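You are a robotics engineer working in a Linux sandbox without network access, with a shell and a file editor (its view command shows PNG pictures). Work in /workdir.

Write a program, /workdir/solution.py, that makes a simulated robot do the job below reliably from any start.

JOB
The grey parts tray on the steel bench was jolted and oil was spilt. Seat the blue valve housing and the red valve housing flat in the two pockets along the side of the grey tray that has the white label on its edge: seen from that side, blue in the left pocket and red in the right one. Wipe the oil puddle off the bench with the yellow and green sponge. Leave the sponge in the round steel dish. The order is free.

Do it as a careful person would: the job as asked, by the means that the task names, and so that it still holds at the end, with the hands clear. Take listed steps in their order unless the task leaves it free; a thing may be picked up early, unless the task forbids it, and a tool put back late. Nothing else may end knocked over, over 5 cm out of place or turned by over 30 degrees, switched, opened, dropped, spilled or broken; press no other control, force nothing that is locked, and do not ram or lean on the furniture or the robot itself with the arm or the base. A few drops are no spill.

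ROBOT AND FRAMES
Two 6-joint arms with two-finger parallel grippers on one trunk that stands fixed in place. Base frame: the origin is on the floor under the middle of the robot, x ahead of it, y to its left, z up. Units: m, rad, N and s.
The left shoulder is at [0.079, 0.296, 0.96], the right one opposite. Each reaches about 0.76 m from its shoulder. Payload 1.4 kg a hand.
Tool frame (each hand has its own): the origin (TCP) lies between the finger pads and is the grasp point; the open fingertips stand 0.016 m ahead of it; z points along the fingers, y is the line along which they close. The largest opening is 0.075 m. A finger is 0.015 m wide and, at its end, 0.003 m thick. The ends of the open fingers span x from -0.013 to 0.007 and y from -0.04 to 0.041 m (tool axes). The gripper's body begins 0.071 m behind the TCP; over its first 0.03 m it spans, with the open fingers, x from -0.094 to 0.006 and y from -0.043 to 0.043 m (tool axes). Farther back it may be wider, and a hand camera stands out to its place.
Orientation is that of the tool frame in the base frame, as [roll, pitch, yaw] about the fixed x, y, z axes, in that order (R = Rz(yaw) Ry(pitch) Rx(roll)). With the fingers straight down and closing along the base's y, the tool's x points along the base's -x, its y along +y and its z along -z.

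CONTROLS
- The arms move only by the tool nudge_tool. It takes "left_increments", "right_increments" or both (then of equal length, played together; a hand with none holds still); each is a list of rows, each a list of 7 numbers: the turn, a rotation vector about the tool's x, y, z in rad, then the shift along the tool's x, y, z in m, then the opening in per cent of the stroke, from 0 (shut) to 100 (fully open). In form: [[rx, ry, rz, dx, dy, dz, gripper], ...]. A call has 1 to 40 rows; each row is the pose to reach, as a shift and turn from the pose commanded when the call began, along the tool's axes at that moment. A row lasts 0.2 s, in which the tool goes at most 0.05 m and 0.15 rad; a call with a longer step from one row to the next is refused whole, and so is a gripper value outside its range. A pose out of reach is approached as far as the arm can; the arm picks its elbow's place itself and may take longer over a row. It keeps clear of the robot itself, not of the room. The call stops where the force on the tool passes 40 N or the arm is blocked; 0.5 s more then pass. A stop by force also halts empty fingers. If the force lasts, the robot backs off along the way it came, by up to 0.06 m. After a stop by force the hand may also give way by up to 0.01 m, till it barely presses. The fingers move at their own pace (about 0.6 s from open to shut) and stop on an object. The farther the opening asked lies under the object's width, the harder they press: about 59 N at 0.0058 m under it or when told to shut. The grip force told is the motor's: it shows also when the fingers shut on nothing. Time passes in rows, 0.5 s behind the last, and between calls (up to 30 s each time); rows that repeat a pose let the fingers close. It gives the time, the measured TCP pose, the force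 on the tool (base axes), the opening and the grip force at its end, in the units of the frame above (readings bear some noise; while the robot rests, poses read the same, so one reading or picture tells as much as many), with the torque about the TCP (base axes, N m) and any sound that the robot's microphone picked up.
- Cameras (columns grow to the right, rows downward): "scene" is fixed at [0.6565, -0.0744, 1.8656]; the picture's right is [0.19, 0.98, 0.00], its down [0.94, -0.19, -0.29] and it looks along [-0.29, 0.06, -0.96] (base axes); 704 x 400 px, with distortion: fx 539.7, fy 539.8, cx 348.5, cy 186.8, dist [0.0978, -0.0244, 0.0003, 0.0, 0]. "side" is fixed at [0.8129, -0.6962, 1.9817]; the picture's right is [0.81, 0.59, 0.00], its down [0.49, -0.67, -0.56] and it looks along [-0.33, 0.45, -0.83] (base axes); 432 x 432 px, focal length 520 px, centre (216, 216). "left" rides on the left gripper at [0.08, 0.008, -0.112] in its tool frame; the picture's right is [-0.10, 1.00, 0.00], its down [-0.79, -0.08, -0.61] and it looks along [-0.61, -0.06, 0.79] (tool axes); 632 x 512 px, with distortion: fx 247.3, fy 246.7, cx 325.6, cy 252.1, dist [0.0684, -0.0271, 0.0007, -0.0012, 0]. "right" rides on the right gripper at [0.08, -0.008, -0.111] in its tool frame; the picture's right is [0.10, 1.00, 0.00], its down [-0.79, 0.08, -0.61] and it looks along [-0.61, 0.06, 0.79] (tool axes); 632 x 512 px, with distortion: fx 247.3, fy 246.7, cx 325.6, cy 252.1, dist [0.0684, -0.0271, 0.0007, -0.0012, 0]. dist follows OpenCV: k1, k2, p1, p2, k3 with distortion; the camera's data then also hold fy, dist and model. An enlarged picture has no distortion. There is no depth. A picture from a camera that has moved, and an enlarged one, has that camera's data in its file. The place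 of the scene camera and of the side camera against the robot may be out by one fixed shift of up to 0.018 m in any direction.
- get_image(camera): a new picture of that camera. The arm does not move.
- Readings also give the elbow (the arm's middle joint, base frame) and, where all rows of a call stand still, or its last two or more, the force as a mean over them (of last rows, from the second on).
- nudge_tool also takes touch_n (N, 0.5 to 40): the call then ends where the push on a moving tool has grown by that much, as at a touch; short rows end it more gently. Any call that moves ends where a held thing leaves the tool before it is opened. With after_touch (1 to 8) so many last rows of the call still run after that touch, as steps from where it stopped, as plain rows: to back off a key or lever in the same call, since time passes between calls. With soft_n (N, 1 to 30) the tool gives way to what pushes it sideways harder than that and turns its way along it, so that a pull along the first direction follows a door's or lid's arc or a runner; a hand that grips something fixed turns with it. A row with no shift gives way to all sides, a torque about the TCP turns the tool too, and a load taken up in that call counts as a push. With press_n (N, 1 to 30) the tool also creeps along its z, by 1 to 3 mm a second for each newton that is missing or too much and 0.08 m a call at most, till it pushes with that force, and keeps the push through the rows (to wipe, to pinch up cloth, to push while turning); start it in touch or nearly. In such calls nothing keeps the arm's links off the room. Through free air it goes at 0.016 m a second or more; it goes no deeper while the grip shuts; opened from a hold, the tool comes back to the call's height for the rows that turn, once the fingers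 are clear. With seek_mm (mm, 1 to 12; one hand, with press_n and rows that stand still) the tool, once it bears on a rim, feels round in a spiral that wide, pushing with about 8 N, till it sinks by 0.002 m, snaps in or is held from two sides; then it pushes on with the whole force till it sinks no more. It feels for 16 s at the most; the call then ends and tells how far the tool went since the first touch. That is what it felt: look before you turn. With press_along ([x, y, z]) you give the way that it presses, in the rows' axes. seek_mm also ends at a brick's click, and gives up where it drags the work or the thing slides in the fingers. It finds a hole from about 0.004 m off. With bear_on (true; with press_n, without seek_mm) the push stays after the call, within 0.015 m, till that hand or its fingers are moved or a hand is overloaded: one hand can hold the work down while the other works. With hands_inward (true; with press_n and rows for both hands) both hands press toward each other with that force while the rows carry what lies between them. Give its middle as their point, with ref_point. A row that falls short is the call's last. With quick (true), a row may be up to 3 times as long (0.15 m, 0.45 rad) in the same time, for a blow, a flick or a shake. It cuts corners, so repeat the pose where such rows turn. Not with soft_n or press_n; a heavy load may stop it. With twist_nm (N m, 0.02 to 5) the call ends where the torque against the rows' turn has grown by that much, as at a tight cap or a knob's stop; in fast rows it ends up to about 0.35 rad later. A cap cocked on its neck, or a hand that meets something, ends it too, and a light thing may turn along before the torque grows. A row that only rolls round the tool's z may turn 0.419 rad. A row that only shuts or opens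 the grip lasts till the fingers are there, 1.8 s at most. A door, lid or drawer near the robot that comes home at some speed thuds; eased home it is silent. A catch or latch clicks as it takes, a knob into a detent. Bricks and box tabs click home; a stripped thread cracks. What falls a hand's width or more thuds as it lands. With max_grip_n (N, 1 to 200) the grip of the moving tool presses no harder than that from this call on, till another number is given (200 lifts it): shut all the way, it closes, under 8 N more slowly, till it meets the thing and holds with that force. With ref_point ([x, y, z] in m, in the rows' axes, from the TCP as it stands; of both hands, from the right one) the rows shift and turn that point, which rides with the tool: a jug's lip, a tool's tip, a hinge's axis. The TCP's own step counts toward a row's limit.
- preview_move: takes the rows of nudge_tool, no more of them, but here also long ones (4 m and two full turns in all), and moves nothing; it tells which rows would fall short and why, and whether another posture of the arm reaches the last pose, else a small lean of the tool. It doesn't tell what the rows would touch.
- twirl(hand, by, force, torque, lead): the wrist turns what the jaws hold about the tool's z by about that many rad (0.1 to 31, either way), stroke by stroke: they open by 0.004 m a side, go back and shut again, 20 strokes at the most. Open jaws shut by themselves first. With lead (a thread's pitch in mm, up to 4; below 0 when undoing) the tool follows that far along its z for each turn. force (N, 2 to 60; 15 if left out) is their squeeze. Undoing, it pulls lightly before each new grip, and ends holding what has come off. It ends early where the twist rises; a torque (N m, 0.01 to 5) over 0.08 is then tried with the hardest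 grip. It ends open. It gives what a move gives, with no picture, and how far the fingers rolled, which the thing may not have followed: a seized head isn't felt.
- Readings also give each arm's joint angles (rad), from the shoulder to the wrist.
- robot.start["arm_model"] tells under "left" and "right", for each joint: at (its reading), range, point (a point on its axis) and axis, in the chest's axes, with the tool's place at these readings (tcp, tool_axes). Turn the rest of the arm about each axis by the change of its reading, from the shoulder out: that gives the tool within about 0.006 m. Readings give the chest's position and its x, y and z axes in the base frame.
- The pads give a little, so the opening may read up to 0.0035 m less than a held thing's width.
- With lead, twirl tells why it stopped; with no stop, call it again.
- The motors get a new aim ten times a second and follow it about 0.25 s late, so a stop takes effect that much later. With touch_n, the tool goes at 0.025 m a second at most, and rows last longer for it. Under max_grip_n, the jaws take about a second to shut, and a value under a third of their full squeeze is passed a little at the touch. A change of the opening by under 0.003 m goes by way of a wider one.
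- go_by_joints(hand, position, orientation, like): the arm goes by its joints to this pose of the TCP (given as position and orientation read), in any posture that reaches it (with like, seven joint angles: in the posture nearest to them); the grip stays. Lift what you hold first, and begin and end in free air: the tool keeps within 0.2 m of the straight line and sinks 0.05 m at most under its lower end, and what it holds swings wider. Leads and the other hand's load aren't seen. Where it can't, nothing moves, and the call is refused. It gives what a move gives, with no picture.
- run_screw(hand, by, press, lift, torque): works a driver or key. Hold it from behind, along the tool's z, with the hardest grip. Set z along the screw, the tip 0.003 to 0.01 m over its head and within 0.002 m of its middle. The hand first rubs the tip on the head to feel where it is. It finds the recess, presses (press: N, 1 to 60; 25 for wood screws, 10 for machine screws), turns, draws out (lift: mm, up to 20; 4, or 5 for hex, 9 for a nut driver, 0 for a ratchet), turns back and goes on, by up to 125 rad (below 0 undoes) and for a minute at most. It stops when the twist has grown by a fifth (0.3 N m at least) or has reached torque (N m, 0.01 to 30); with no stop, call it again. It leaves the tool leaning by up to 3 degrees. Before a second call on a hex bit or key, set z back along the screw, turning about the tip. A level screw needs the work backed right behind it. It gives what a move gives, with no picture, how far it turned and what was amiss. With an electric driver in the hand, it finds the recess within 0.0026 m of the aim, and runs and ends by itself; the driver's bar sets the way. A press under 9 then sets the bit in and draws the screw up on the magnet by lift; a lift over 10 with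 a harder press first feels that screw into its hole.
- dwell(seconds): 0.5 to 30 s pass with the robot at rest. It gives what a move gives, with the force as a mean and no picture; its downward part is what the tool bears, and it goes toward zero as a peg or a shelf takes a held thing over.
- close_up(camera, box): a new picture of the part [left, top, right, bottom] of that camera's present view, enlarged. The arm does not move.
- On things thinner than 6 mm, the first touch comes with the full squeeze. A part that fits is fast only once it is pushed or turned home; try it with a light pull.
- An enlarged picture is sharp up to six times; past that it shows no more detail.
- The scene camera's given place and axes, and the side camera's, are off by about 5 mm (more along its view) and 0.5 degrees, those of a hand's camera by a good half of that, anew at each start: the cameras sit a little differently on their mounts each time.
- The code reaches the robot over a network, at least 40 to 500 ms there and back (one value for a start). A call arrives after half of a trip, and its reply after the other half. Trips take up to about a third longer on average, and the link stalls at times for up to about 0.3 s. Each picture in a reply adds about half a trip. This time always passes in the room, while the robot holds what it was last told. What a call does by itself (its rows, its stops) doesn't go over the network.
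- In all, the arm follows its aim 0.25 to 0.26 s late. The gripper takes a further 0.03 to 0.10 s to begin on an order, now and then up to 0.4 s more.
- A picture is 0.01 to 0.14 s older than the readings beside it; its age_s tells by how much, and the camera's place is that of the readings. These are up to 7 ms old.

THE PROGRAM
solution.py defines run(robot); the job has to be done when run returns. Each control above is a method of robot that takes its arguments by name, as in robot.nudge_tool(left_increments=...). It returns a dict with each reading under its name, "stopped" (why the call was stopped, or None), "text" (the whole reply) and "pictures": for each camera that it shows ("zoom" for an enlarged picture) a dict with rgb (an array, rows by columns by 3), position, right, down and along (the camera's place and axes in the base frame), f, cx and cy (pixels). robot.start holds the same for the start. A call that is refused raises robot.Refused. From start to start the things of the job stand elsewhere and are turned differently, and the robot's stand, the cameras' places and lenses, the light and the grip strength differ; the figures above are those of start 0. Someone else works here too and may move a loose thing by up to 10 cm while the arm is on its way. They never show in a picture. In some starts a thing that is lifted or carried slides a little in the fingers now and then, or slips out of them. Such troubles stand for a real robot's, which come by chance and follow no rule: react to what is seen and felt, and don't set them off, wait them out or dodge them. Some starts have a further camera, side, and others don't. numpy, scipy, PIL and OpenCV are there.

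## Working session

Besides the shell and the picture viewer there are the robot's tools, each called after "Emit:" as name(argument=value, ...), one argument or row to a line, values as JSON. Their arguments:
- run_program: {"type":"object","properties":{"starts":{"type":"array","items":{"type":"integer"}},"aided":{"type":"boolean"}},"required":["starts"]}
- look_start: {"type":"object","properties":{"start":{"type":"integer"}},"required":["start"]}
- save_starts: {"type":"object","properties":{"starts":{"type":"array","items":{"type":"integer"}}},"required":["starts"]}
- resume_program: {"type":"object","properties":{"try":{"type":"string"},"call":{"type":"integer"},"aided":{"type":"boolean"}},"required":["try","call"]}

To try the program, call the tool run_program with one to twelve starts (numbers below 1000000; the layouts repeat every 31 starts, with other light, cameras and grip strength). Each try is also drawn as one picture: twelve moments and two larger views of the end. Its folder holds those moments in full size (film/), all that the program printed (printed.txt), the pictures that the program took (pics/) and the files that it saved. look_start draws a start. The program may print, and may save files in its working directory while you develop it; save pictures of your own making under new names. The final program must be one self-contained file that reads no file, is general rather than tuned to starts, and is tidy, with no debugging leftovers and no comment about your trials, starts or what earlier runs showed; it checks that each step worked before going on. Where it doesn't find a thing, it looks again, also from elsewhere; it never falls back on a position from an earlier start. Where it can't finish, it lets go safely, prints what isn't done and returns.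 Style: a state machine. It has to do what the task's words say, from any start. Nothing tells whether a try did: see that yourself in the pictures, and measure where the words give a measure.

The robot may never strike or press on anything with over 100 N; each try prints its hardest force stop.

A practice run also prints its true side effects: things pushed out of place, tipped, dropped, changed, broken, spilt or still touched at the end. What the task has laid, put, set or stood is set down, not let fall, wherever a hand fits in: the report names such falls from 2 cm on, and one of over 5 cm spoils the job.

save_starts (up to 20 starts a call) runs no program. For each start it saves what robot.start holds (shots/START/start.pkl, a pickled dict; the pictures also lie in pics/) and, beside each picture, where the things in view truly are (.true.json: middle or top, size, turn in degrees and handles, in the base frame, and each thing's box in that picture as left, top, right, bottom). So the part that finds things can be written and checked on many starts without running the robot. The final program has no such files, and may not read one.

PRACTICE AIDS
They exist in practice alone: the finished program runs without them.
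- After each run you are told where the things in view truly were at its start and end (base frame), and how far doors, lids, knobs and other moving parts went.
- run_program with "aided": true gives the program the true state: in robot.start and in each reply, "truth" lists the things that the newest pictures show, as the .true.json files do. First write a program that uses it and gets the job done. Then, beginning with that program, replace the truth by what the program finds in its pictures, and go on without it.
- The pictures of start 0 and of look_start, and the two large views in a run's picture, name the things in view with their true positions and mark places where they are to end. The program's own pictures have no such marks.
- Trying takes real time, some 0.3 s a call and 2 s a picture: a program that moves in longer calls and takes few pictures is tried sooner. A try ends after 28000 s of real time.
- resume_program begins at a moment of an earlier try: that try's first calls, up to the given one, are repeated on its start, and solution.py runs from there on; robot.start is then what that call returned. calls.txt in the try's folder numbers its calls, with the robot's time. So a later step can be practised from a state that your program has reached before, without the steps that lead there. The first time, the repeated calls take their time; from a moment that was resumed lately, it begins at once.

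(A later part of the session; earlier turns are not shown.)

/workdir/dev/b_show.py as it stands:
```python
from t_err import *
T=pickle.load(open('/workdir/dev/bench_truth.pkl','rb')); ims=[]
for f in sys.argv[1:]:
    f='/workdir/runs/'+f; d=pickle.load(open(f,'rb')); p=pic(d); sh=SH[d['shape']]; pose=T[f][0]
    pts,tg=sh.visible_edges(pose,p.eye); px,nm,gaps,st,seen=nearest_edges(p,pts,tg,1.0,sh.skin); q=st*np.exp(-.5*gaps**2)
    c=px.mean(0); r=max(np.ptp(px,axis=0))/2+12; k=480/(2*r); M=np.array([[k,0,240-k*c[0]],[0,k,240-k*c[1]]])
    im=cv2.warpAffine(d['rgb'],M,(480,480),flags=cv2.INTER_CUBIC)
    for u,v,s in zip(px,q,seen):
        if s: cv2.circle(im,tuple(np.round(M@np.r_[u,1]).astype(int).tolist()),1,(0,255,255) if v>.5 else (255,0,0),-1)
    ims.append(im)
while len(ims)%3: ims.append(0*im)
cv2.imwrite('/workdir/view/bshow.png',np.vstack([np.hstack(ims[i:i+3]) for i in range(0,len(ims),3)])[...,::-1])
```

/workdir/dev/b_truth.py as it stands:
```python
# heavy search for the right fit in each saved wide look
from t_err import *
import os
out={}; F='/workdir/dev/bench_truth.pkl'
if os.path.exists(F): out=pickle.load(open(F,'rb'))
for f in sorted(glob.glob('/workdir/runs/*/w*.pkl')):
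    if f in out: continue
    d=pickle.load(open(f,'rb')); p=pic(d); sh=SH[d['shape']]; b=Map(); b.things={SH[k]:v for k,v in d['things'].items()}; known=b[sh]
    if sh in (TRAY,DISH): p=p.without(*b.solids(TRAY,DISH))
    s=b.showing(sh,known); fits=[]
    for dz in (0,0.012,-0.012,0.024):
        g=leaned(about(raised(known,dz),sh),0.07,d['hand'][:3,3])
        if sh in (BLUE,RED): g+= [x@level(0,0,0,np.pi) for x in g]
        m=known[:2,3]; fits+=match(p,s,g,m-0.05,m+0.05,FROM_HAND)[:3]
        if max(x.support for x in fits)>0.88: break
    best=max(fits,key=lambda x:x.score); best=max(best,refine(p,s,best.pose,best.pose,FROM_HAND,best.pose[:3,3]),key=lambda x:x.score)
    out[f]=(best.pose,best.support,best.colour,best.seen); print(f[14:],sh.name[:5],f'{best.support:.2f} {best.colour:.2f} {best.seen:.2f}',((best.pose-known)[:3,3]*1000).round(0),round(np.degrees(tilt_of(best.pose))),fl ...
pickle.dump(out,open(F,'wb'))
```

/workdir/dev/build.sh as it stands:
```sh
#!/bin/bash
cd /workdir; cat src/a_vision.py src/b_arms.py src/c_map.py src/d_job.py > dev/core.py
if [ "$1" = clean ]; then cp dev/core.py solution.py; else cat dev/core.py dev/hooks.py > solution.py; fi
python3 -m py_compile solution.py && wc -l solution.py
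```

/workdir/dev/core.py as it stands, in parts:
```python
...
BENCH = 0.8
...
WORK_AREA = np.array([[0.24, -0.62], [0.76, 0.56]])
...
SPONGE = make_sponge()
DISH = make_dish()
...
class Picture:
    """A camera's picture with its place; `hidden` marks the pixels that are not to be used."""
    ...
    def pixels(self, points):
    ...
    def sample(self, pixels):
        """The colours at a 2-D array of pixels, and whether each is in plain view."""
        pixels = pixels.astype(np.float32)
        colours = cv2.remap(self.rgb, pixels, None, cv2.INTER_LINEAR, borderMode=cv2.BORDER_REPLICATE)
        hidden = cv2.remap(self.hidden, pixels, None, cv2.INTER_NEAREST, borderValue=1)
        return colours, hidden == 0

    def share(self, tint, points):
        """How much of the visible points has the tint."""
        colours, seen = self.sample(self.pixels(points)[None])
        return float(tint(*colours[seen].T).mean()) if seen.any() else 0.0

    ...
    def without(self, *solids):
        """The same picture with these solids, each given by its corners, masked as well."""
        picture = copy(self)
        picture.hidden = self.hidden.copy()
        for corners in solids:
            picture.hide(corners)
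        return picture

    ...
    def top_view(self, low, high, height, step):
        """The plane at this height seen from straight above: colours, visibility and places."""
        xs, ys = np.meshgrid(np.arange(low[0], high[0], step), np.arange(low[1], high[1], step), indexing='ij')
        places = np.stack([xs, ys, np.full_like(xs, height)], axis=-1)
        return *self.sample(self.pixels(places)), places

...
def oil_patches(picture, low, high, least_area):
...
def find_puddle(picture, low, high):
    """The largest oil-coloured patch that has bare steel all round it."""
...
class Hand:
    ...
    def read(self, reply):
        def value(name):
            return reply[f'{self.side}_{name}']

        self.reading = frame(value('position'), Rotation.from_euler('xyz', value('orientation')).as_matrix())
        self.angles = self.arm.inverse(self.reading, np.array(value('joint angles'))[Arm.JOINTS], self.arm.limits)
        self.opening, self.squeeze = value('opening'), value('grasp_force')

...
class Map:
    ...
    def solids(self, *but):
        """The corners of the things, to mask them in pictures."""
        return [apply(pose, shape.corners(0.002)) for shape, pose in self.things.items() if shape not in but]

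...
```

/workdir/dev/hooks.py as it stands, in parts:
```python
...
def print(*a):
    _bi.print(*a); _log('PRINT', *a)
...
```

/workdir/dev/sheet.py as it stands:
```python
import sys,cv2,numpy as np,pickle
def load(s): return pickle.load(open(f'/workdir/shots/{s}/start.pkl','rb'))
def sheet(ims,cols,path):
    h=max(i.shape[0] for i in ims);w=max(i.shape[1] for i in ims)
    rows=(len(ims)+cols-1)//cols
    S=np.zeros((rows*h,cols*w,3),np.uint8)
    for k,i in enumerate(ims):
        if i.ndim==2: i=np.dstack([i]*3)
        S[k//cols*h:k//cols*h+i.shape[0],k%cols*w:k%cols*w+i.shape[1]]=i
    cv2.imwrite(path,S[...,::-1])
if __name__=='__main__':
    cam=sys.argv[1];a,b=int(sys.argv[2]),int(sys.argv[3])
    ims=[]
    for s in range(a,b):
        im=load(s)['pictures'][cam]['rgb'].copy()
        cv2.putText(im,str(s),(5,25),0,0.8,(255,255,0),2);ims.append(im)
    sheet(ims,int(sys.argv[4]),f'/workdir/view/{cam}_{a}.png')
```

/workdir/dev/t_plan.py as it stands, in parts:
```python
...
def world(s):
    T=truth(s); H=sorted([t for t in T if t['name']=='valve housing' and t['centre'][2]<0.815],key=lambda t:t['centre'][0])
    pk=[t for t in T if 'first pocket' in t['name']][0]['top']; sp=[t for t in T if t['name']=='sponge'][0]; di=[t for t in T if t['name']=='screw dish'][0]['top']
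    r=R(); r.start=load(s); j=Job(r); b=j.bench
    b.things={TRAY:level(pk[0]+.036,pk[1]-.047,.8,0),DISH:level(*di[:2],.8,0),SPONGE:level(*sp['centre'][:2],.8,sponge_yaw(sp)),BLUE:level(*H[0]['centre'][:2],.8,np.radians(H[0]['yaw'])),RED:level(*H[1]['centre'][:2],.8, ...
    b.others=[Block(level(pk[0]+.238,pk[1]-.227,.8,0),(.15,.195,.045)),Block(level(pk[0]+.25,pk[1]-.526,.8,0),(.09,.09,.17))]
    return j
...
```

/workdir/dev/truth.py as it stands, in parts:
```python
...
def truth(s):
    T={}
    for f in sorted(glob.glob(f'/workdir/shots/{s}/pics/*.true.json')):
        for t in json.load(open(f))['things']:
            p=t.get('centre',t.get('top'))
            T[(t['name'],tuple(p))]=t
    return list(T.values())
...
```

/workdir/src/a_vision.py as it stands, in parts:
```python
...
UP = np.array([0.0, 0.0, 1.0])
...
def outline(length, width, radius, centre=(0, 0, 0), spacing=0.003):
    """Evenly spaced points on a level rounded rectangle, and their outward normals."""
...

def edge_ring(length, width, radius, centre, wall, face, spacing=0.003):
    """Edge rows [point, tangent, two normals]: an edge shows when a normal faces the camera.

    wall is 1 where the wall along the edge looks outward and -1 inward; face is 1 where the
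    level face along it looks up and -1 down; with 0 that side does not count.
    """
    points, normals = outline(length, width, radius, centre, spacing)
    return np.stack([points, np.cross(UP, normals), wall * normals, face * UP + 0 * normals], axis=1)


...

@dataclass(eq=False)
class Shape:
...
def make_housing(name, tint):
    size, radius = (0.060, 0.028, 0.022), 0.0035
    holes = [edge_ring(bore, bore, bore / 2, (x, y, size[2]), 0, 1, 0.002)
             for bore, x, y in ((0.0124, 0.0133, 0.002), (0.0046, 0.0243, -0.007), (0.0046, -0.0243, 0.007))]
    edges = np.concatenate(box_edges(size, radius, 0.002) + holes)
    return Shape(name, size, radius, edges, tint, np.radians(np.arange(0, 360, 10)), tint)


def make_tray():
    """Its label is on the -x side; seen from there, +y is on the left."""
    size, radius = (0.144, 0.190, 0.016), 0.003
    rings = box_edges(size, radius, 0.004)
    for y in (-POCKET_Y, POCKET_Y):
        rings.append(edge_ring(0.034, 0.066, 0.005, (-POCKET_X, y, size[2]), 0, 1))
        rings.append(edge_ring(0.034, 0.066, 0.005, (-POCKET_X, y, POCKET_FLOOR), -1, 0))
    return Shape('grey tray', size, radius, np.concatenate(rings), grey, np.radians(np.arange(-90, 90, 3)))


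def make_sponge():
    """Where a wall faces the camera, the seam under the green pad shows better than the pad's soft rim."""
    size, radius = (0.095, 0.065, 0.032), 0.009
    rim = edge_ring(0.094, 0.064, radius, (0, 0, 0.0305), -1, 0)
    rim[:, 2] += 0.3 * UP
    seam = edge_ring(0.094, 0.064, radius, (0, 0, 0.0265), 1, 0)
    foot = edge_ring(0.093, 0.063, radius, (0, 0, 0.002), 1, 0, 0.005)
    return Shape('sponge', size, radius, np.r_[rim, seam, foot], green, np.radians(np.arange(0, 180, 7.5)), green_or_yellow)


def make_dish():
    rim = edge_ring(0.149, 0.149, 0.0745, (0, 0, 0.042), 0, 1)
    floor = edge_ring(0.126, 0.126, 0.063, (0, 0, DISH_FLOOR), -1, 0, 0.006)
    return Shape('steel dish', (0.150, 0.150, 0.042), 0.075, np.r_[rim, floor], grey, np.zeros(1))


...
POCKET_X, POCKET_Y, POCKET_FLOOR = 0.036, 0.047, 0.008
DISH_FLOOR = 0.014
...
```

View /workdir/view/bone.png

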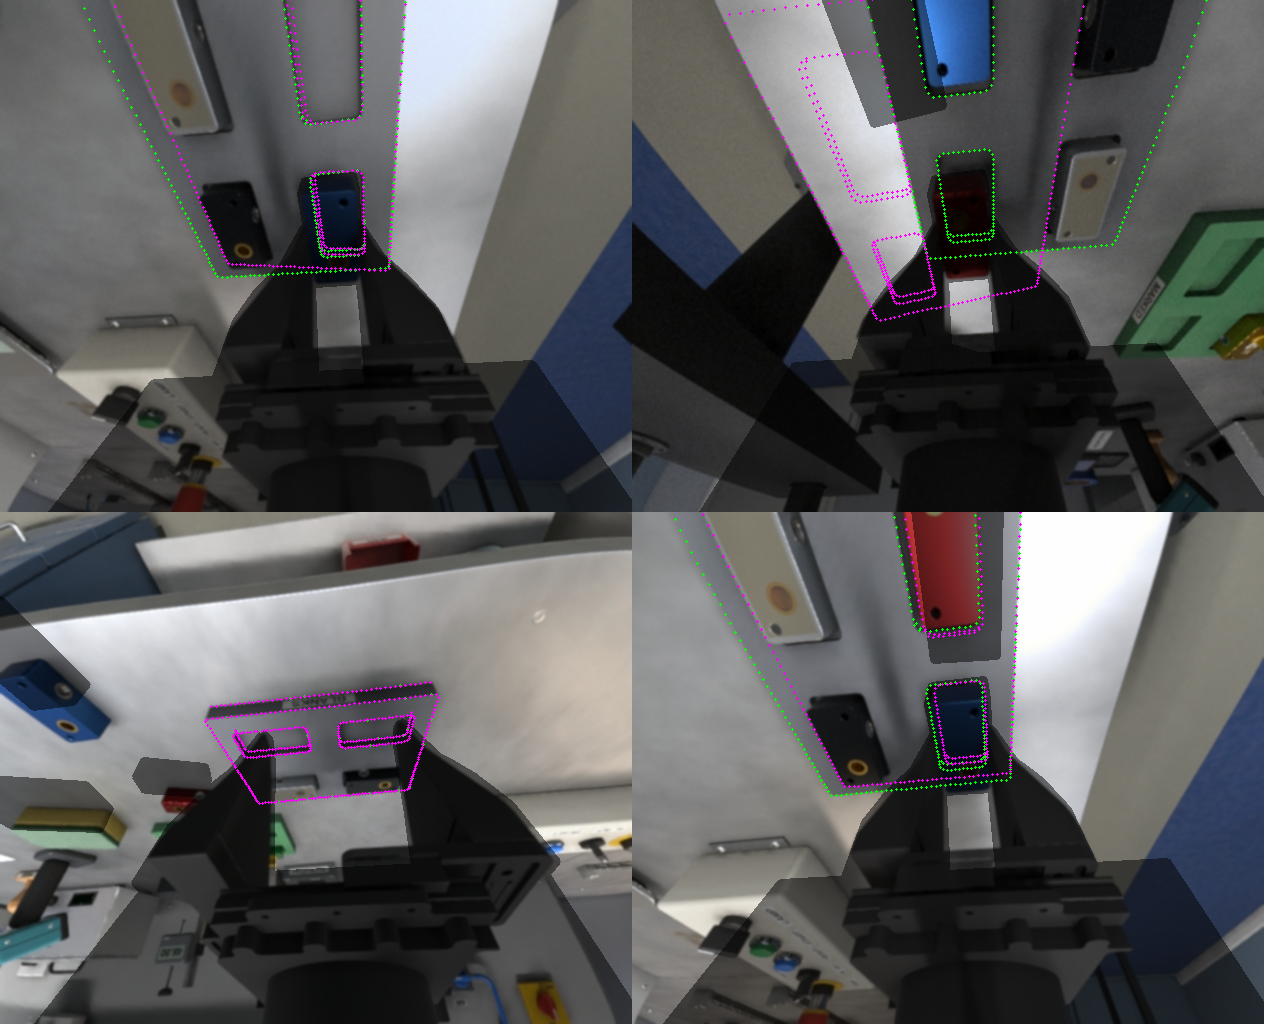

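```bash
cd /workdir/dev && python3 - <<'EOF'
from t_plan import *
o=[]
for s in range(31):
    T=truth(s); pk=[t for t in T if 'first pocket' in t['name']][0]['top']
    for t in T:
        if t['name']=='valve housing' and t['centre'][2]>0.815 and t['centre'][0]<pk[0]+0.1: o.append((round(t['centre'][0]-pk[0],4),round(t['centre'][1]-pk[1],4),round(t['yaw'])))
print(Counter(o))
EOF
cd /workdir && python3 - <<'EOF'
p='src/a_vision.py'; s=open(p).read()
s=s.replace('''    """Its label is on the -x side; seen from there, +y is on the left."""''','''    """Its label is on the -x side; seen from there, +y is on the left. Two other housings fill the far pockets."""''')
s=s.replace('''(-POCKET_X, y, POCKET_FLOOR), -1, 0))
''','''(-POCKET_X, y, POCKET_FLOOR), -1, 0))
        rings.append(edge_ring(0.028, 0.060, 0.0035, (POCKET_X, y, POCKET_FLOOR + 0.022), 0, 1))
''')
open(p,'w').write(s)
EOF
dev/build.sh; cd dev; rm bench_truth.pkl; python3 b_truth.py > /tmp/bt.txt; grep grey /tmp/bt.txt | awk '{print $3}' | sort | tr '\n' ' '; (python3 b_find.py 1 grey > /tmp/b1.txt &  python3 b_find.py 2 grey > /tmp/b2.txt; wait); (python3 b_find.py 3 grey > /tmp/b3.txt &  python3 b_find.py 4 grey > /tmp/b4.txt; wait); cat /tmp/b[1-4].txt
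```

```text
Counter({(0.072, -0.094, -90): 31, (0.072, 0.0, -90): 31})
1577 solution.py
0.74 0.74 0.76 0.76 0.76 0.77 0.77 0.78 0.79 0.79 0.80 0.80 0.80 0.81 0.83 0.83 0.83 0.83 0.83 0.84 0.84 0.84 0.85 0.85 0.85 0.85 0.86 0.86 0.86 0.87 0.88 0.88 0.88 0.89 0.90 0.90 0.91 0.92 0.92 0.92 0.92 0.93 0.93 0.93 0.94 0.94 grey tray Counter({'ok': 39}) t 0.46 minsup 0.7
grey tray Counter({'ok': 39}) t 0.48 minsup 0.7
grey tray Counter({'ok': 39}) t 0.45 minsup 0.77
011_start18/w019_06.pkl grey  WRONG true 0.87 0.63 1.00 off 30.6 4.8 [ 2. -5.  0. 10.  1. 11.]
grey tray Counter({'ok': 38, 'WRONG': 1}) t 0.47 minsup 0.7
```

```bash
cd /workdir/dev && python3 b_show.py $(grep grey /tmp/bt.txt | sort -k3 | head -12 | awk 'NR%2==1{print $1}')
```

```text
(no output)
```

View /workdir/view/bshow.png

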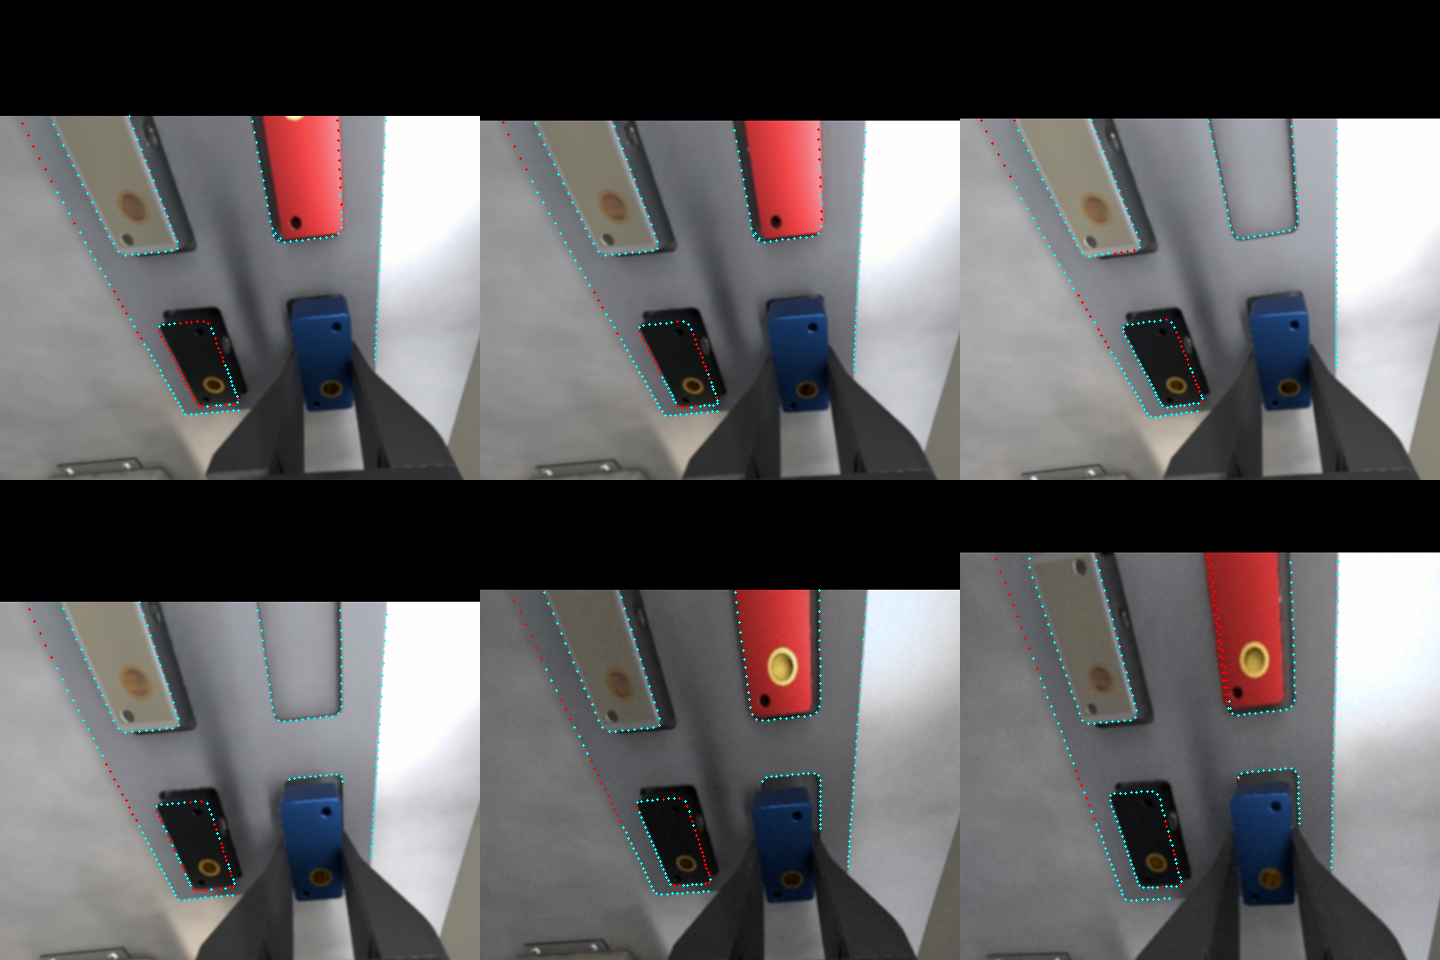

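```bash
cd /workdir && python3 - <<'EOF'
p='src/a_vision.py'; s=open(p).read()
a=s.index('def edge_ring'); b=s.index('@dataclass(eq=False)')
s=s[:a]+'''# The faces along a level edge, each as the outward and the upward part of its normal.
WALL, INNER_WALL, TOP, UNDERSIDE, SKYLINE = (1, 0), (-1, 0), (0, 1), (0, -1), (-1, 0.3)


def edge_ring(length, width, radius, centre, faces, spacing=0.003):
    """Edge rows [point, tangent, two normals]: an edge shows when one of its faces looks at the camera."""
    points, outward = outline(length, width, radius, centre, spacing)
    normals = [out * outward + up * UP for out, up in (faces[0], faces[-1])]
    return np.stack([points, np.cross(UP, outward), *normals], axis=1)


def box_edges(size, radius, spacing):
    return [edge_ring(*size[:2], radius, (0, 0, z), [WALL, face], spacing) for z, face in ((size[2], TOP), (0, UNDERSIDE))]


'''+s[b:]
s=s.replace("(x, y, size[2]), 0, 1, 0.002)","(x, y, size[2]), [TOP], 0.002)")
s=s.replace("(-POCKET_X, y, size[2]), 0, 1))","(-POCKET_X, y, size[2]), [TOP]))").replace("(-POCKET_X, y, POCKET_FLOOR), -1, 0))","(-POCKET_X, y, POCKET_FLOOR), [INNER_WALL]))")
s=s.replace('''        rings.append(edge_ring(0.028, 0.060, 0.0035, (POCKET_X, y, POCKET_FLOOR + 0.022), 0, 1))
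''','''        rings.append(edge_ring(0.034, 0.066, 0.005, (POCKET_X, y, size[2]), [WALL]))
        rings.append(edge_ring(0.028, 0.060, 0.0035, (POCKET_X, y, POCKET_FLOOR + 0.022), [SKYLINE]))
''')
s=s.replace('''(0, 0, 0.0305), -1, 0)
    rim[:, 2] += 0.3 * UP
''','''(0, 0, 0.0305), [SKYLINE])
''').replace("(0, 0, 0.0265), 1, 0)","(0, 0, 0.0265), [WALL])").replace("(0, 0, 0.002), 1, 0, 0.005)","(0, 0, 0.002), [WALL], 0.005)")
s=s.replace("(0, 0, 0.042), 0, 1)","(0, 0, 0.042), [TOP])").replace("(0, 0, DISH_FLOOR), -1, 0, 0.006)","(0, 0, DISH_FLOOR), [INNER_WALL], 0.006)")
open(p,'w').write(s)
EOF
dev/build.sh; cd dev; rm bench_truth.pkl; python3 b_truth.py > /tmp/bt.txt; grep grey /tmp/bt.txt | awk '{print $3}' | sort | tr '\n' ' '; (python3 b_find.py 1 > /tmp/b1.txt &  python3 b_find.py 2 > /tmp/b2.txt; wait); (python3 b_find.py 3 grey > /tmp/b3.txt &  python3 b_find.py 4 grey > /tmp/b4.txt; wait); cat /tmp/b[1-4].txt; cat t_scene.py
```

```text
1578 solution.py
0.76 0.76 0.76 0.78 0.78 0.78 0.78 0.79 0.79 0.79 0.80 0.80 0.80 0.81 0.81 0.81 0.83 0.84 0.84 0.84 0.85 0.85 0.85 0.85 0.86 0.86 0.87 0.87 0.87 0.87 0.88 0.88 0.88 0.90 0.90 0.91 0.91 0.92 0.93 0.93 0.94 0.94 0.94 0.94 0.94 0.95 011_start28/w014_05.pkl blue  WRONG true 0.93 0.93 0.88 off 1.3 3.5 [ -0.  -3.  -4.   7. -20.   4.]
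grey tray Counter({'ok': 41}) t 0.52 minsup 0.7
red housing Counter({'ok': 18}) t 0.23 minsup 0.83
blue housing Counter({'ok': 15, 'WRONG': 1}) t 0.26 minsup 0.91
sponge Counter({'ok': 21}) t 0.26 minsup 0.79
steel dish Counter({'ok': 5}) t 0.13 minsup 0.65
011_start18/w022_10.pkl blue  WRONG true 0.96 0.96 0.86 off 1.9 5.1 [  5.   1.   0. -10.   0.  -2.]
012_start12/w017_06.pkl spong WRONG true 0.94 0.92 1.00 off 1.8 6.1 [  1.   2.  -5.  19. -11.   3.]
grey tray Counter({'ok': 41}) t 0.48 minsup 0.69
red housing Counter({'ok': 18}) t 0.23 minsup 0.83
blue housing Counter({'ok': 15, 'WRONG': 1}) t 0.24 minsup 0.9
sponge Counter({'ok': 20, 'WRONG': 1}) t 0.24 minsup 0.79
steel dish Counter({'ok': 5}) t 0.1 minsup 0.87
grey tray Counter({'ok': 41}) t 0.46 minsup 0.76
011_start18/w019_06.pkl grey  none true 0.88 None [ 2. -5.  0. 10.  1. 11.]
grey tray Counter({'ok': 40, 'none': 1}) t 0.52 minsup 0.69
import sys,time; sys.path[:0]=['/workdir/dev','/workdir/src']
from a_vision import *
from sheet import load,sheet; from truth import truth
np.set_printoptions(precision=3,suppress=True,linewidth=200)
def tr(s):
    T=truth(s); H=sorted([t for t in T if t['name']=='valve housing' and t['centre'][2]<0.815],key=lambda t:t['centre'][0])
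    pk=[t for t in T if 'first pocket' in t['name']][0]['top']
    return {BLUE:H[0]['centre'],RED:H[1]['centre'],SPONGE:[t for t in T if t['name']=='sponge'][0]['centre'],DISH:[t for t in T if t['name']=='screw dish'][0]['top'],TRAY:[pk[0]+.036,pk[1]-.047,.808]}
if __name__=='__main__':
  cam=sys.argv[3]
  for s in range(int(sys.argv[1]),int(sys.argv[2])):
    p=Picture(load(s)['pictures'][cam]); o=[]; t0=time.time()
    for sh,c in tr(s).items():
        G=[level(0.5,0,BENCH,y) for y in sh.yaws]
        C=search(p,sh,G,*WORK_AREA,0.002,3)
        F=[refine(p,sh,c_,c_,np.array([.003,.003,.1,.01,.01,.01]),c_[:3,3]) for c_ in C]
        f=max(F,key=lambda f:f.score); e=(f.pose[:3,3]-[*c[:2],BENCH])*1000
        o.append(f"{sh.name[:4]} {e.round(0).astype(int)} s{f.support:.2f} c{f.colour:.2f}{' !!!' if np.linalg.norm(e[:2])>32 else ''}")
    print(s,' | '.join(o),round(time.time()-t0,1),flush=True)
```

```bash
cd /workdir/dev && sed -i 's/^from a_vision import \*/from core import */' t_scene.py && (python3 t_scene.py 0 20 scene > /tmp/s1.txt & python3 t_scene.py 20 40 scene > /tmp/s2.txt; wait); cat /tmp/s1.txt /tmp/s2.txt | sed 's/\[[^]]*\]//g; s/  */ /g'
```

```text
0 blue s0.85 c0.92 | red s0.89 c0.93 | spon s0.91 c1.00 | stee s0.90 c1.00 | grey s0.91 c1.00 2.4
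1 blue s0.92 c0.94 | red s0.88 c0.90 | spon s0.92 c1.00 | stee s0.93 c1.00 | grey s0.90 c0.98 2.3
2 blue s0.90 c0.95 | red s0.88 c0.91 | spon s0.98 c1.00 | stee s0.89 c1.00 | grey s0.80 c1.00 2.2
3 blue s0.94 c0.88 | red s0.92 c0.91 | spon s0.81 c1.00 | stee s0.92 c1.00 | grey s0.77 c1.00 2.4
4 blue s0.85 c0.95 | red s0.92 c0.95 | spon s0.91 c1.00 | stee s0.88 c1.00 | grey s0.86 c0.98 2.2
5 blue s0.85 c0.95 | red s0.78 c0.95 | spon s0.83 c1.00 | stee s0.93 c1.00 | grey s0.87 c1.00 2.1
6 blue s0.66 c0.88 | red s0.83 c0.92 | spon s0.81 c1.00 | stee s0.97 c1.00 | grey s0.84 c1.00 2.3
7 blue s0.90 c0.94 | red s0.93 c0.93 | spon s0.73 c1.00 | stee s0.93 c1.00 | grey s0.86 c1.00 2.6
8 blue s0.85 c0.79 | red s0.93 c0.93 | spon s0.83 c1.00 | stee s0.94 c0.99 | grey s0.89 c0.97 2.2
9 blue s0.87 c0.95 | red s0.82 c0.93 | spon s0.93 c1.00 | stee s0.88 c1.00 | grey s0.87 c1.00 2.1
10 blue s0.88 c0.94 | red s0.88 c0.92 | spon s0.99 c1.00 | stee s0.82 c1.00 | grey s0.78 c1.00 2.0
11 blue s0.86 c0.92 | red s0.91 c0.95 | spon s0.85 c1.00 | stee s0.94 c1.00 | grey s0.92 c1.00 2.2
12 blue s0.79 c0.93 | red s0.79 c0.93 | spon s0.92 c1.00 | stee s0.95 c1.00 | grey s0.89 c1.00 2.2
13 blue s0.78 c0.92 | red s0.89 c0.93 | spon s0.71 c1.00 | stee s0.94 c1.00 | grey s0.89 c1.00 2.6
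14 blue s0.85 c0.92 | red s0.91 c0.95 | spon s0.92 c1.00 | stee s0.88 c1.00 | grey s0.88 c1.00 2.5
15 blue s0.87 c0.95 | red s0.83 c0.94 | spon s0.85 c1.00 | stee s0.95 c1.00 | grey s0.92 c1.00 2.0
16 blue s0.79 c0.95 | red s0.81 c0.94 | spon s0.82 c1.00 | stee s0.91 c1.00 | grey s0.86 c1.00 2.1
17 blue s0.91 c0.95 | red s0.90 c0.93 | spon s0.99 c1.00 | stee s0.85 c1.00 | grey s0.86 c1.00 2.1
18 blue s0.63 c0.73 !!! | red s0.91 c0.93 | spon s0.86 c1.00 | stee s0.92 c1.00 | grey s0.91 c1.00 1.9
19 blue s0.90 c0.95 | red s0.92 c0.90 | spon s0.97 c1.00 | stee s0.85 c1.00 | grey s0.83 c1.00 1.9
20 blue s0.85 c0.96 | red s0.87 c0.92 | spon s0.99 c1.00 | stee s0.88 c1.00 | grey s0.78 c1.00 2.4
21 blue s0.77 c0.85 | red s0.80 c0.95 | spon s0.77 c1.00 | stee s0.94 c1.00 | grey s0.84 c1.00 2.3
22 blue s0.78 c0.95 | red s0.85 c0.94 | spon s0.80 c1.00 | stee s0.95 c0.98 | grey s0.89 c1.00 2.5
23 blue s0.78 c0.95 | red s0.91 c0.95 | spon s0.80 c1.00 | stee s0.92 c1.00 | grey s0.90 c1.00 2.8
24 blue s0.74 c0.95 | red s0.80 c0.93 | spon s0.74 c1.00 | stee s0.95 c1.00 | grey s0.85 c1.00 2.9
25 blue s0.78 c0.94 | red s0.91 c0.94 | spon s0.86 c1.00 | stee s0.95 c1.00 | grey s0.88 c1.00 2.4
26 blue s0.86 c1.00 | red s0.88 c0.95 | spon s0.98 c1.00 | stee s0.91 c1.00 | grey s0.86 c1.00 2.6
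27 blue s0.87 c0.93 | red s0.87 c0.94 | spon s0.90 c1.00 | stee s0.90 c1.00 | grey s0.84 c0.99 2.6
28 blue s0.80 c0.94 | red s0.82 c0.94 | spon s0.92 c1.00 | stee s0.91 c1.00 | grey s0.92 c1.00 2.6
29 blue s0.89 c0.87 | red s0.88 c0.94 | spon s0.87 c1.00 | stee s0.93 c1.00 | grey s0.84 c1.00 2.1
30 blue s0.91 c0.95 | red s0.92 c0.95 | spon s0.99 c1.00 | stee s0.85 c0.99 | grey s0.92 c1.00 2.1
31 blue s0.80 c1.00 | red s0.76 c0.98 | spon s0.61 c1.00 | stee s0.98 c1.00 | grey s0.85 c1.00 2.2
32 blue s0.91 c0.94 | red s0.83 c0.91 | spon s0.88 c1.00 | stee s0.87 c1.00 | grey s0.83 c1.00 2.8
33 blue s0.89 c0.95 | red s0.91 c0.94 | spon s0.83 c1.00 | stee s0.88 c1.00 | grey s0.92 c1.00 2.4
34 blue s0.85 c0.95 | red s0.88 c0.94 | spon s0.60 c0.61 | stee s0.95 c1.00 | grey s0.89 c1.00 2.1
35 blue s0.86 c0.95 | red s0.77 c0.92 | spon s0.99 c1.00 | stee s0.91 c1.00 | grey s0.83 c1.00 2.2
36 blue s0.85 c0.90 | red s0.89 c0.90 | spon s0.98 c1.00 | stee s0.75 c1.00 | grey s0.85 c1.00 2.0
37 blue s0.57 c0.80 | red s0.87 c0.93 | spon s0.98 c1.00 | stee s0.87 c1.00 | grey s0.86 c1.00 2.0
38 blue s0.88 c0.95 | red s0.90 c0.93 | spon s0.75 c1.00 | stee s0.91 c1.00 | grey s0.81 c1.00 2.1
39 blue s0.87 c0.93 | red s0.91 c0.92 | spon s0.94 c1.00 | stee s0.94 c1.00 | grey s0.84 c0.98 2.0
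```

```bash
cd /workdir/dev && cat > t_pudr.py <<'EOF'
from t_plan import *
P={}
for s in range(31):
    j=world(s); o=None
    for t in (s,s+31):
        if t<40 and o is None:
            for cam in ('scene','side'):
                pics=load(t)['pictures']
                if cam in pics and o is None: o=find_puddle(Picture(pics[cam]).without(*j.bench.solids()),*WORK_AREA)
    P[s]=o
    sh=j.hands[1].arm.points[0,:2]
    if o is not None:
        c=o.mean(0)[:2]; print(s,c.round(3),'r',round(norm(c-sh)*1000),'sp-oil',round(norm(c-j.bench[SPONGE][:2,3])*1000),'dish r',round(norm(j.bench[DISH][:2,3]-sh)*1000),end=' | ' if s%2==0 else '\n')
pickle.dump(P,open('puddles.pkl','wb'))
EOF
python3 t_pudr.py
```

```text
0 [ 0.428 -0.103] r 418 sp-oil 177 dish r 475 | 1 [ 0.391 -0.083] r 395 sp-oil 165 dish r 401
2 [ 0.413 -0.181] r 373 sp-oil 134 dish r 369 | 3 [ 0.408 -0.083] r 410 sp-oil 158 dish r 356
4 [ 0.384 -0.152] r 356 sp-oil 167 dish r 347 | 5 [ 0.459 -0.145] r 428 sp-oil 118 dish r 468
6 [ 0.403 -0.107] r 394 sp-oil 207 dish r 370 | 7 [ 0.389 -0.14 ] r 366 sp-oil 134 dish r 372
8 [ 0.45  -0.089] r 444 sp-oil 143 dish r 409 | 9 [ 0.453 -0.092] r 445 sp-oil 162 dish r 418
10 [ 0.428 -0.202] r 381 sp-oil 196 dish r 426 | 11 [ 0.379 -0.129] r 363 sp-oil 148 dish r 427
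12 [ 0.457 -0.132] r 431 sp-oil 169 dish r 434 | 13 [ 0.452 -0.079] r 451 sp-oil 129 dish r 372
14 [ 0.462 -0.096] r 450 sp-oil 132 dish r 385 | 15 [ 0.402 -0.182] r 362 sp-oil 134 dish r 358
16 [ 0.403 -0.14 ] r 378 sp-oil 169 dish r 373 | 17 [ 0.277 -0.548] r 330 sp-oil 560 dish r 408
18 [ 0.442 -0.083] r 439 sp-oil 154 dish r 436 | 19 [ 0.485 -0.153] r 450 sp-oil 142 dish r 428
20 [ 0.405 -0.215] r 355 sp-oil 181 dish r 340 | 21 [ 0.416 -0.184] r 375 sp-oil 163 dish r 403
22 [ 0.413 -0.096] r 408 sp-oil 136 dish r 422 | 23 [ 0.431 -0.094] r 425 sp-oil 138 dish r 399
24 [ 0.379 -0.092] r 380 sp-oil 164 dish r 368 | 25 [ 0.389 -0.122] r 374 sp-oil 163 dish r 353
26 [ 0.444 -0.09 ] r 438 sp-oil 145 dish r 415 | 27 [ 0.382 -0.146] r 357 sp-oil 128 dish r 376
28 [ 0.408 -0.129] r 388 sp-oil 145 dish r 345 | 29 [ 0.397 -0.189] r 355 sp-oil 159 dish r 433
30 [ 0.503 -0.145] r 469 sp-oil 167 dish r 425 | 
```

```bash
cd /workdir/dev && python3 - <<'EOF'
from t_plan import *
j=world(17); P=pickle.load(open('puddles.pkl','rb')); ims=[]
for cam,d in load(17)['pictures'].items():
    if cam in('scene','side'):
        p=Picture(d); im=d['rgb'].copy(); o=find_puddle(p.without(*j.bench.solids()),*WORK_AREA)
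        if o is not None:
            for u in p.pixels(o[::9]): cv2.circle(im,tuple(u.astype(int).tolist()),0,(255,0,255),-1)
        ims.append(cv2.resize(im,None,fx=432/im.shape[0],fy=432/im.shape[0]))
cv2.imwrite('../view/p17.png',np.hstack(ims)[...,::-1])
EOF
```

```text
(no output)
```

View /workdir/view/p17.png

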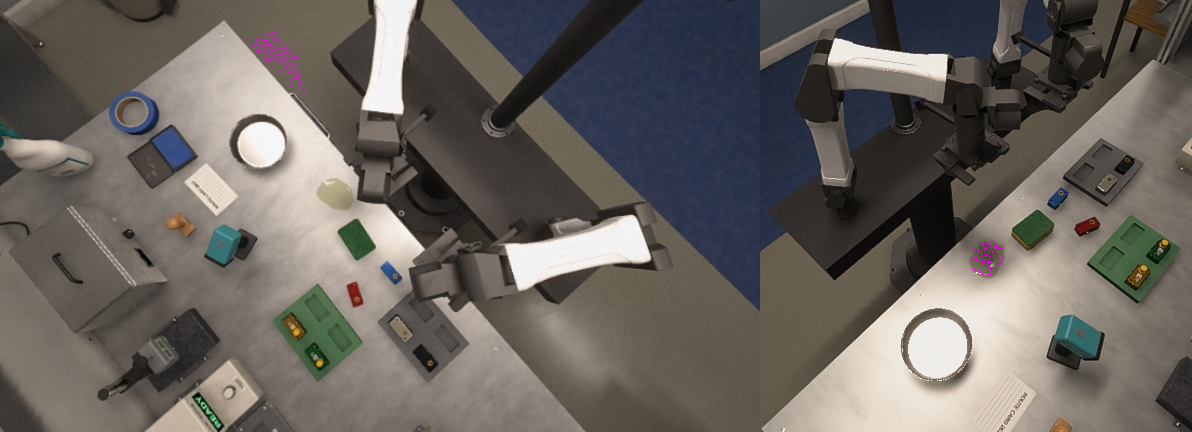

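```bash
cd /workdir/dev && cat > t_pud3.py <<'EOF'
from t_plan import *
P=pickle.load(open('puddles.pkl','rb')); P[17]=None; good=[]; bad=[]
for s in range(40):
    j=world(s%31)
    for cam,d in load(s)['pictures'].items():
        if cam not in('scene','side'): continue
        p=Picture(d).without(*j.bench.solids()); v,seen,_=p.top_view(*WORK_AREA,BENCH,0.01); med=np.median(v[seen][:,1])
        for patch in oil_patches(p,*WORK_AREA,0.002):
            m=patch.mean(0); hull=cv2.convexHull(patch[:,:2].astype(np.float32))[:,0]; a=np.c_[hull,np.full(len(hull),BENCH)]; a+=0.01*(a-m)/norm(a-m,axis=1)[:,None]
            c,sn=p.sample(p.pixels(a)[None]); sh=p.share(grey,a)-p.share(oily,a)
            r=(s,cam[:2],round(float(np.median(c[sn][:,1])/med),2),round(sh,2),round(float(np.ptp(hull,axis=0).max()),2))
            (good if m[0]>0.36 and -0.25<m[1]<-0.04 and m[0]<0.53 else bad).append(r)
print(len(good),sorted(good,key=lambda r:r[2])[:8],sorted(good,key=lambda r:r[3])[:6]); print(len(bad),sorted(bad,key=lambda r:-r[2])[:10],sorted(bad,key=lambda r:-r[3])[:10])
print('missing',[s for s in range(40) if not any(g[0]==s and g[1]=='sc' for g in good)])
EOF
python3 t_pud3.py
```

```text
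79 [(10, 'sc', 0.65, 1.0, 0.06), (33, 'si', 0.8, 1.0, 0.1), (20, 'si', 0.87, 1.0, 0.1), (35, 'si', 0.87, 1.0, 0.09), (15, 'si', 0.88, 1.0, 0.09), (6, 'si', 0.89, 1.0, 0.09), (10, 'si', 0.89, 1.0, 0.1), (4, 'si', 0.91, 1.0, 0.1)] [(23, 'sc', 1.28, 0.99, 0.1), (29, 'sc', 1.31, 0.99, 0.09), (0, 'sc', 1.56, 1.0, 0.09), (0, 'si', 1.26, 1.0, 0.09), (1, 'sc', 0.99, 1.0, 0.09), (1, 'si', 1.38, 1.0, 0.09)]
154 [(27, 'si', 1.94, 0.97, 0.15), (31, 'si', 1.21, 0.95, 0.07), (16, 'sc', 1.11, 0.6, 0.12), (0, 'si', 1.02, 0.82, 0.22), (9, 'si', 1.02, 1.0, 0.12), (26, 'si', 0.92, 0.68, 0.07), (6, 'si', 0.91, 0.74, 0.07), (7, 'si', 0.91, 1.0, 0.12), (22, 'sc', 0.89, 0.97, 0.11), (35, 'sc', 0.89, 0.6, 0.1)] [(7, 'si', 0.91, 1.0, 0.12), (9, 'si', 1.02, 1.0, 0.12), (18, 'si', 0.11, 1.0, 0.46), (24, 'si', 0.1, 1.0, 0.41), (28, 'si', 0.16, 1.0, 0.27), (36, 'si', 0.46, 1.0, 0.14), (15, 'si', 0.58, 0.99, 0.24), (16, 'si', 0.09, 0.99, 0.45), (22, 'si', 0.86, 0.99, 0.08), (29, 'sc', 0.72, 0.99, 0.11)]
missing [19]
```

```bash
cd /workdir/dev && python3 - <<'EOF'
from t_plan import *
good=[]; bad=[]
for s in range(40):
    j=world(s%31); known=np.concatenate(j.bench.solids())
    for cam,d in load(s)['pictures'].items():
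        if cam not in('scene','side'): continue
        p=Picture(d).without(*j.bench.solids())
        for patch in oil_patches(p,*WORK_AREA,0.002):
            m=patch.mean(0); hull=cv2.convexHull(patch[:,:2].astype(np.float32))[:,0]; a=np.c_[hull,np.full(len(hull),BENCH)]; a+=0.01*(a-m)/norm(a-m,axis=1)[:,None]
            sh=p.share(grey,a)-p.share(oily,a)
            if sh<0.7 or np.ptp(hull,axis=0).max()>0.2: continue
            c,sn=p.sample(p.pixels(a)[None]); A=np.median(c[sn],axis=0); c,sn=p.sample(p.pixels(patch)[None]); I=np.median(c[sn],axis=0); q=I/A
            fill=len(patch)*4e-6/cv2.contourArea(hull); ins=cv2.pointPolygonTest(cv2.convexHull(known[:,:2].astype(np.float32)),m[:2].tolist(),True)
            r=(s,cam[:2],*m[:2].round(2).tolist(),len(patch),round(fill,2),round(float(q[1]),2),round(float(q[2]/q[1]),2),round(float(q[0]/q[1]),2),round(ins,2))
            (good if m[0]>0.36 and -0.25<m[1]<-0.04 and m[0]<0.53 else bad).append(r)
G=np.array([g[4:] for g in good]); print('area fill ratio b/g r/g inside'); print(np.percentile(G,[0,3,50,97,100],axis=0))
for b in bad: print(b)
EOF
```

```text
area fill ratio b/g r/g inside
[[ 627.        0.72      0.68      0.81      0.97     -0.01  ]
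 [ 772.38      0.8034    0.7434    0.81      0.9834    0.01  ]
 [1259.        1.        0.84      0.83      0.99      0.06  ]
 [1610.98      1.02      0.91      0.85      1.01      0.09  ]
 [1667.        1.03      1.66      0.86      1.05      0.1   ]]
(0, 'sc', 0.67, 0.51, 554, 0.79, 1.02, 0.96, 1.0, -0.12)
(0, 'si', 0.67, 0.54, 787, 0.86, 0.89, 0.92, 1.02, -0.14)
(5, 'sc', 0.34, 0.54, 895, 0.73, 0.98, 0.99, 1.0, -0.19)
(6, 'si', 0.69, 0.08, 529, 0.88, 1.83, 0.82, 1.32, -0.13)
(7, 'si', 0.65, 0.52, 2137, 0.95, 0.94, 0.95, 1.02, -0.19)
(9, 'si', 0.68, 0.53, 995, 0.85, 0.72, 0.92, 1.04, -0.14)
(11, 'sc', 0.62, 0.49, 680, 0.9, 0.93, 0.93, 1.03, -0.15)
(12, 'sc', 0.7, 0.48, 650, 0.86, 1.0, 0.94, 1.0, -0.16)
(15, 'sc', 0.28, 0.53, 1023, 0.76, 0.98, 1.0, 1.0, -0.23)
(15, 'sc', 0.66, 0.44, 641, 0.75, 1.04, 0.95, 1.0, -0.17)
(17, 'sc', 0.28, -0.55, 2117, 0.7, 1.0, 0.98, 1.0, -0.14)
(17, 'si', 0.61, 0.5, 532, 0.96, 0.87, 0.93, 1.02, -0.14)
(21, 'sc', 0.29, 0.52, 591, 0.6, 1.06, 0.98, 0.99, -0.21)
(22, 'sc', 0.67, 0.52, 766, 1.01, 0.94, 0.92, 1.04, -0.16)
(22, 'si', 0.63, 0.53, 1008, 0.97, 0.92, 0.95, 1.02, -0.15)
(24, 'sc', 0.64, 0.54, 618, 0.84, 0.97, 0.93, 1.0, -0.15)
(24, 'si', 0.67, 0.09, 506, 0.89, 2.01, 0.87, 1.31, -0.13)
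(26, 'sc', 0.32, -0.59, 654, 0.67, 0.98, 1.0, 1.0, -0.21)
(27, 'si', 0.27, -0.5, 1738, 1.01, 0.45, 0.87, 1.06, -0.15)
(27, 'si', 0.62, 0.5, 1269, 0.98, 0.97, 0.94, 1.02, -0.15)
(28, 'sc', 0.66, 0.48, 671, 0.82, 0.93, 0.95, 1.02, -0.16)
(29, 'sc', 0.65, 0.42, 581, 1.0, 1.07, 0.92, 1.02, -0.15)
(29, 'si', 0.59, 0.47, 893, 0.97, 1.0, 0.94, 1.02, -0.16)
(31, 'si', 0.73, 0.1, 613, 0.9, 1.87, 0.93, 1.28, -0.12)
(31, 'si', 0.65, 0.54, 502, 0.86, 1.02, 0.93, 1.03, -0.13)
(32, 'sc', 0.27, -0.57, 1065, 0.65, 0.98, 0.99, 1.0, -0.19)
(33, 'sc', 0.28, 0.49, 2697, 0.96, 0.93, 0.97, 1.0, -0.2)
(33, 'sc', 0.65, 0.42, 810, 0.96, 0.94, 0.92, 1.02, -0.15)
(36, 'sc', 0.3, -0.58, 1590, 0.55, 0.94, 1.0, 1.0, -0.17)
(36, 'si', 0.26, 0.48, 1393, 1.02, 1.47, 0.91, 1.02, -0.2)
(37, 'si', 0.26, 0.5, 843, 1.03, 2.24, 0.92, 1.01, -0.15)
```

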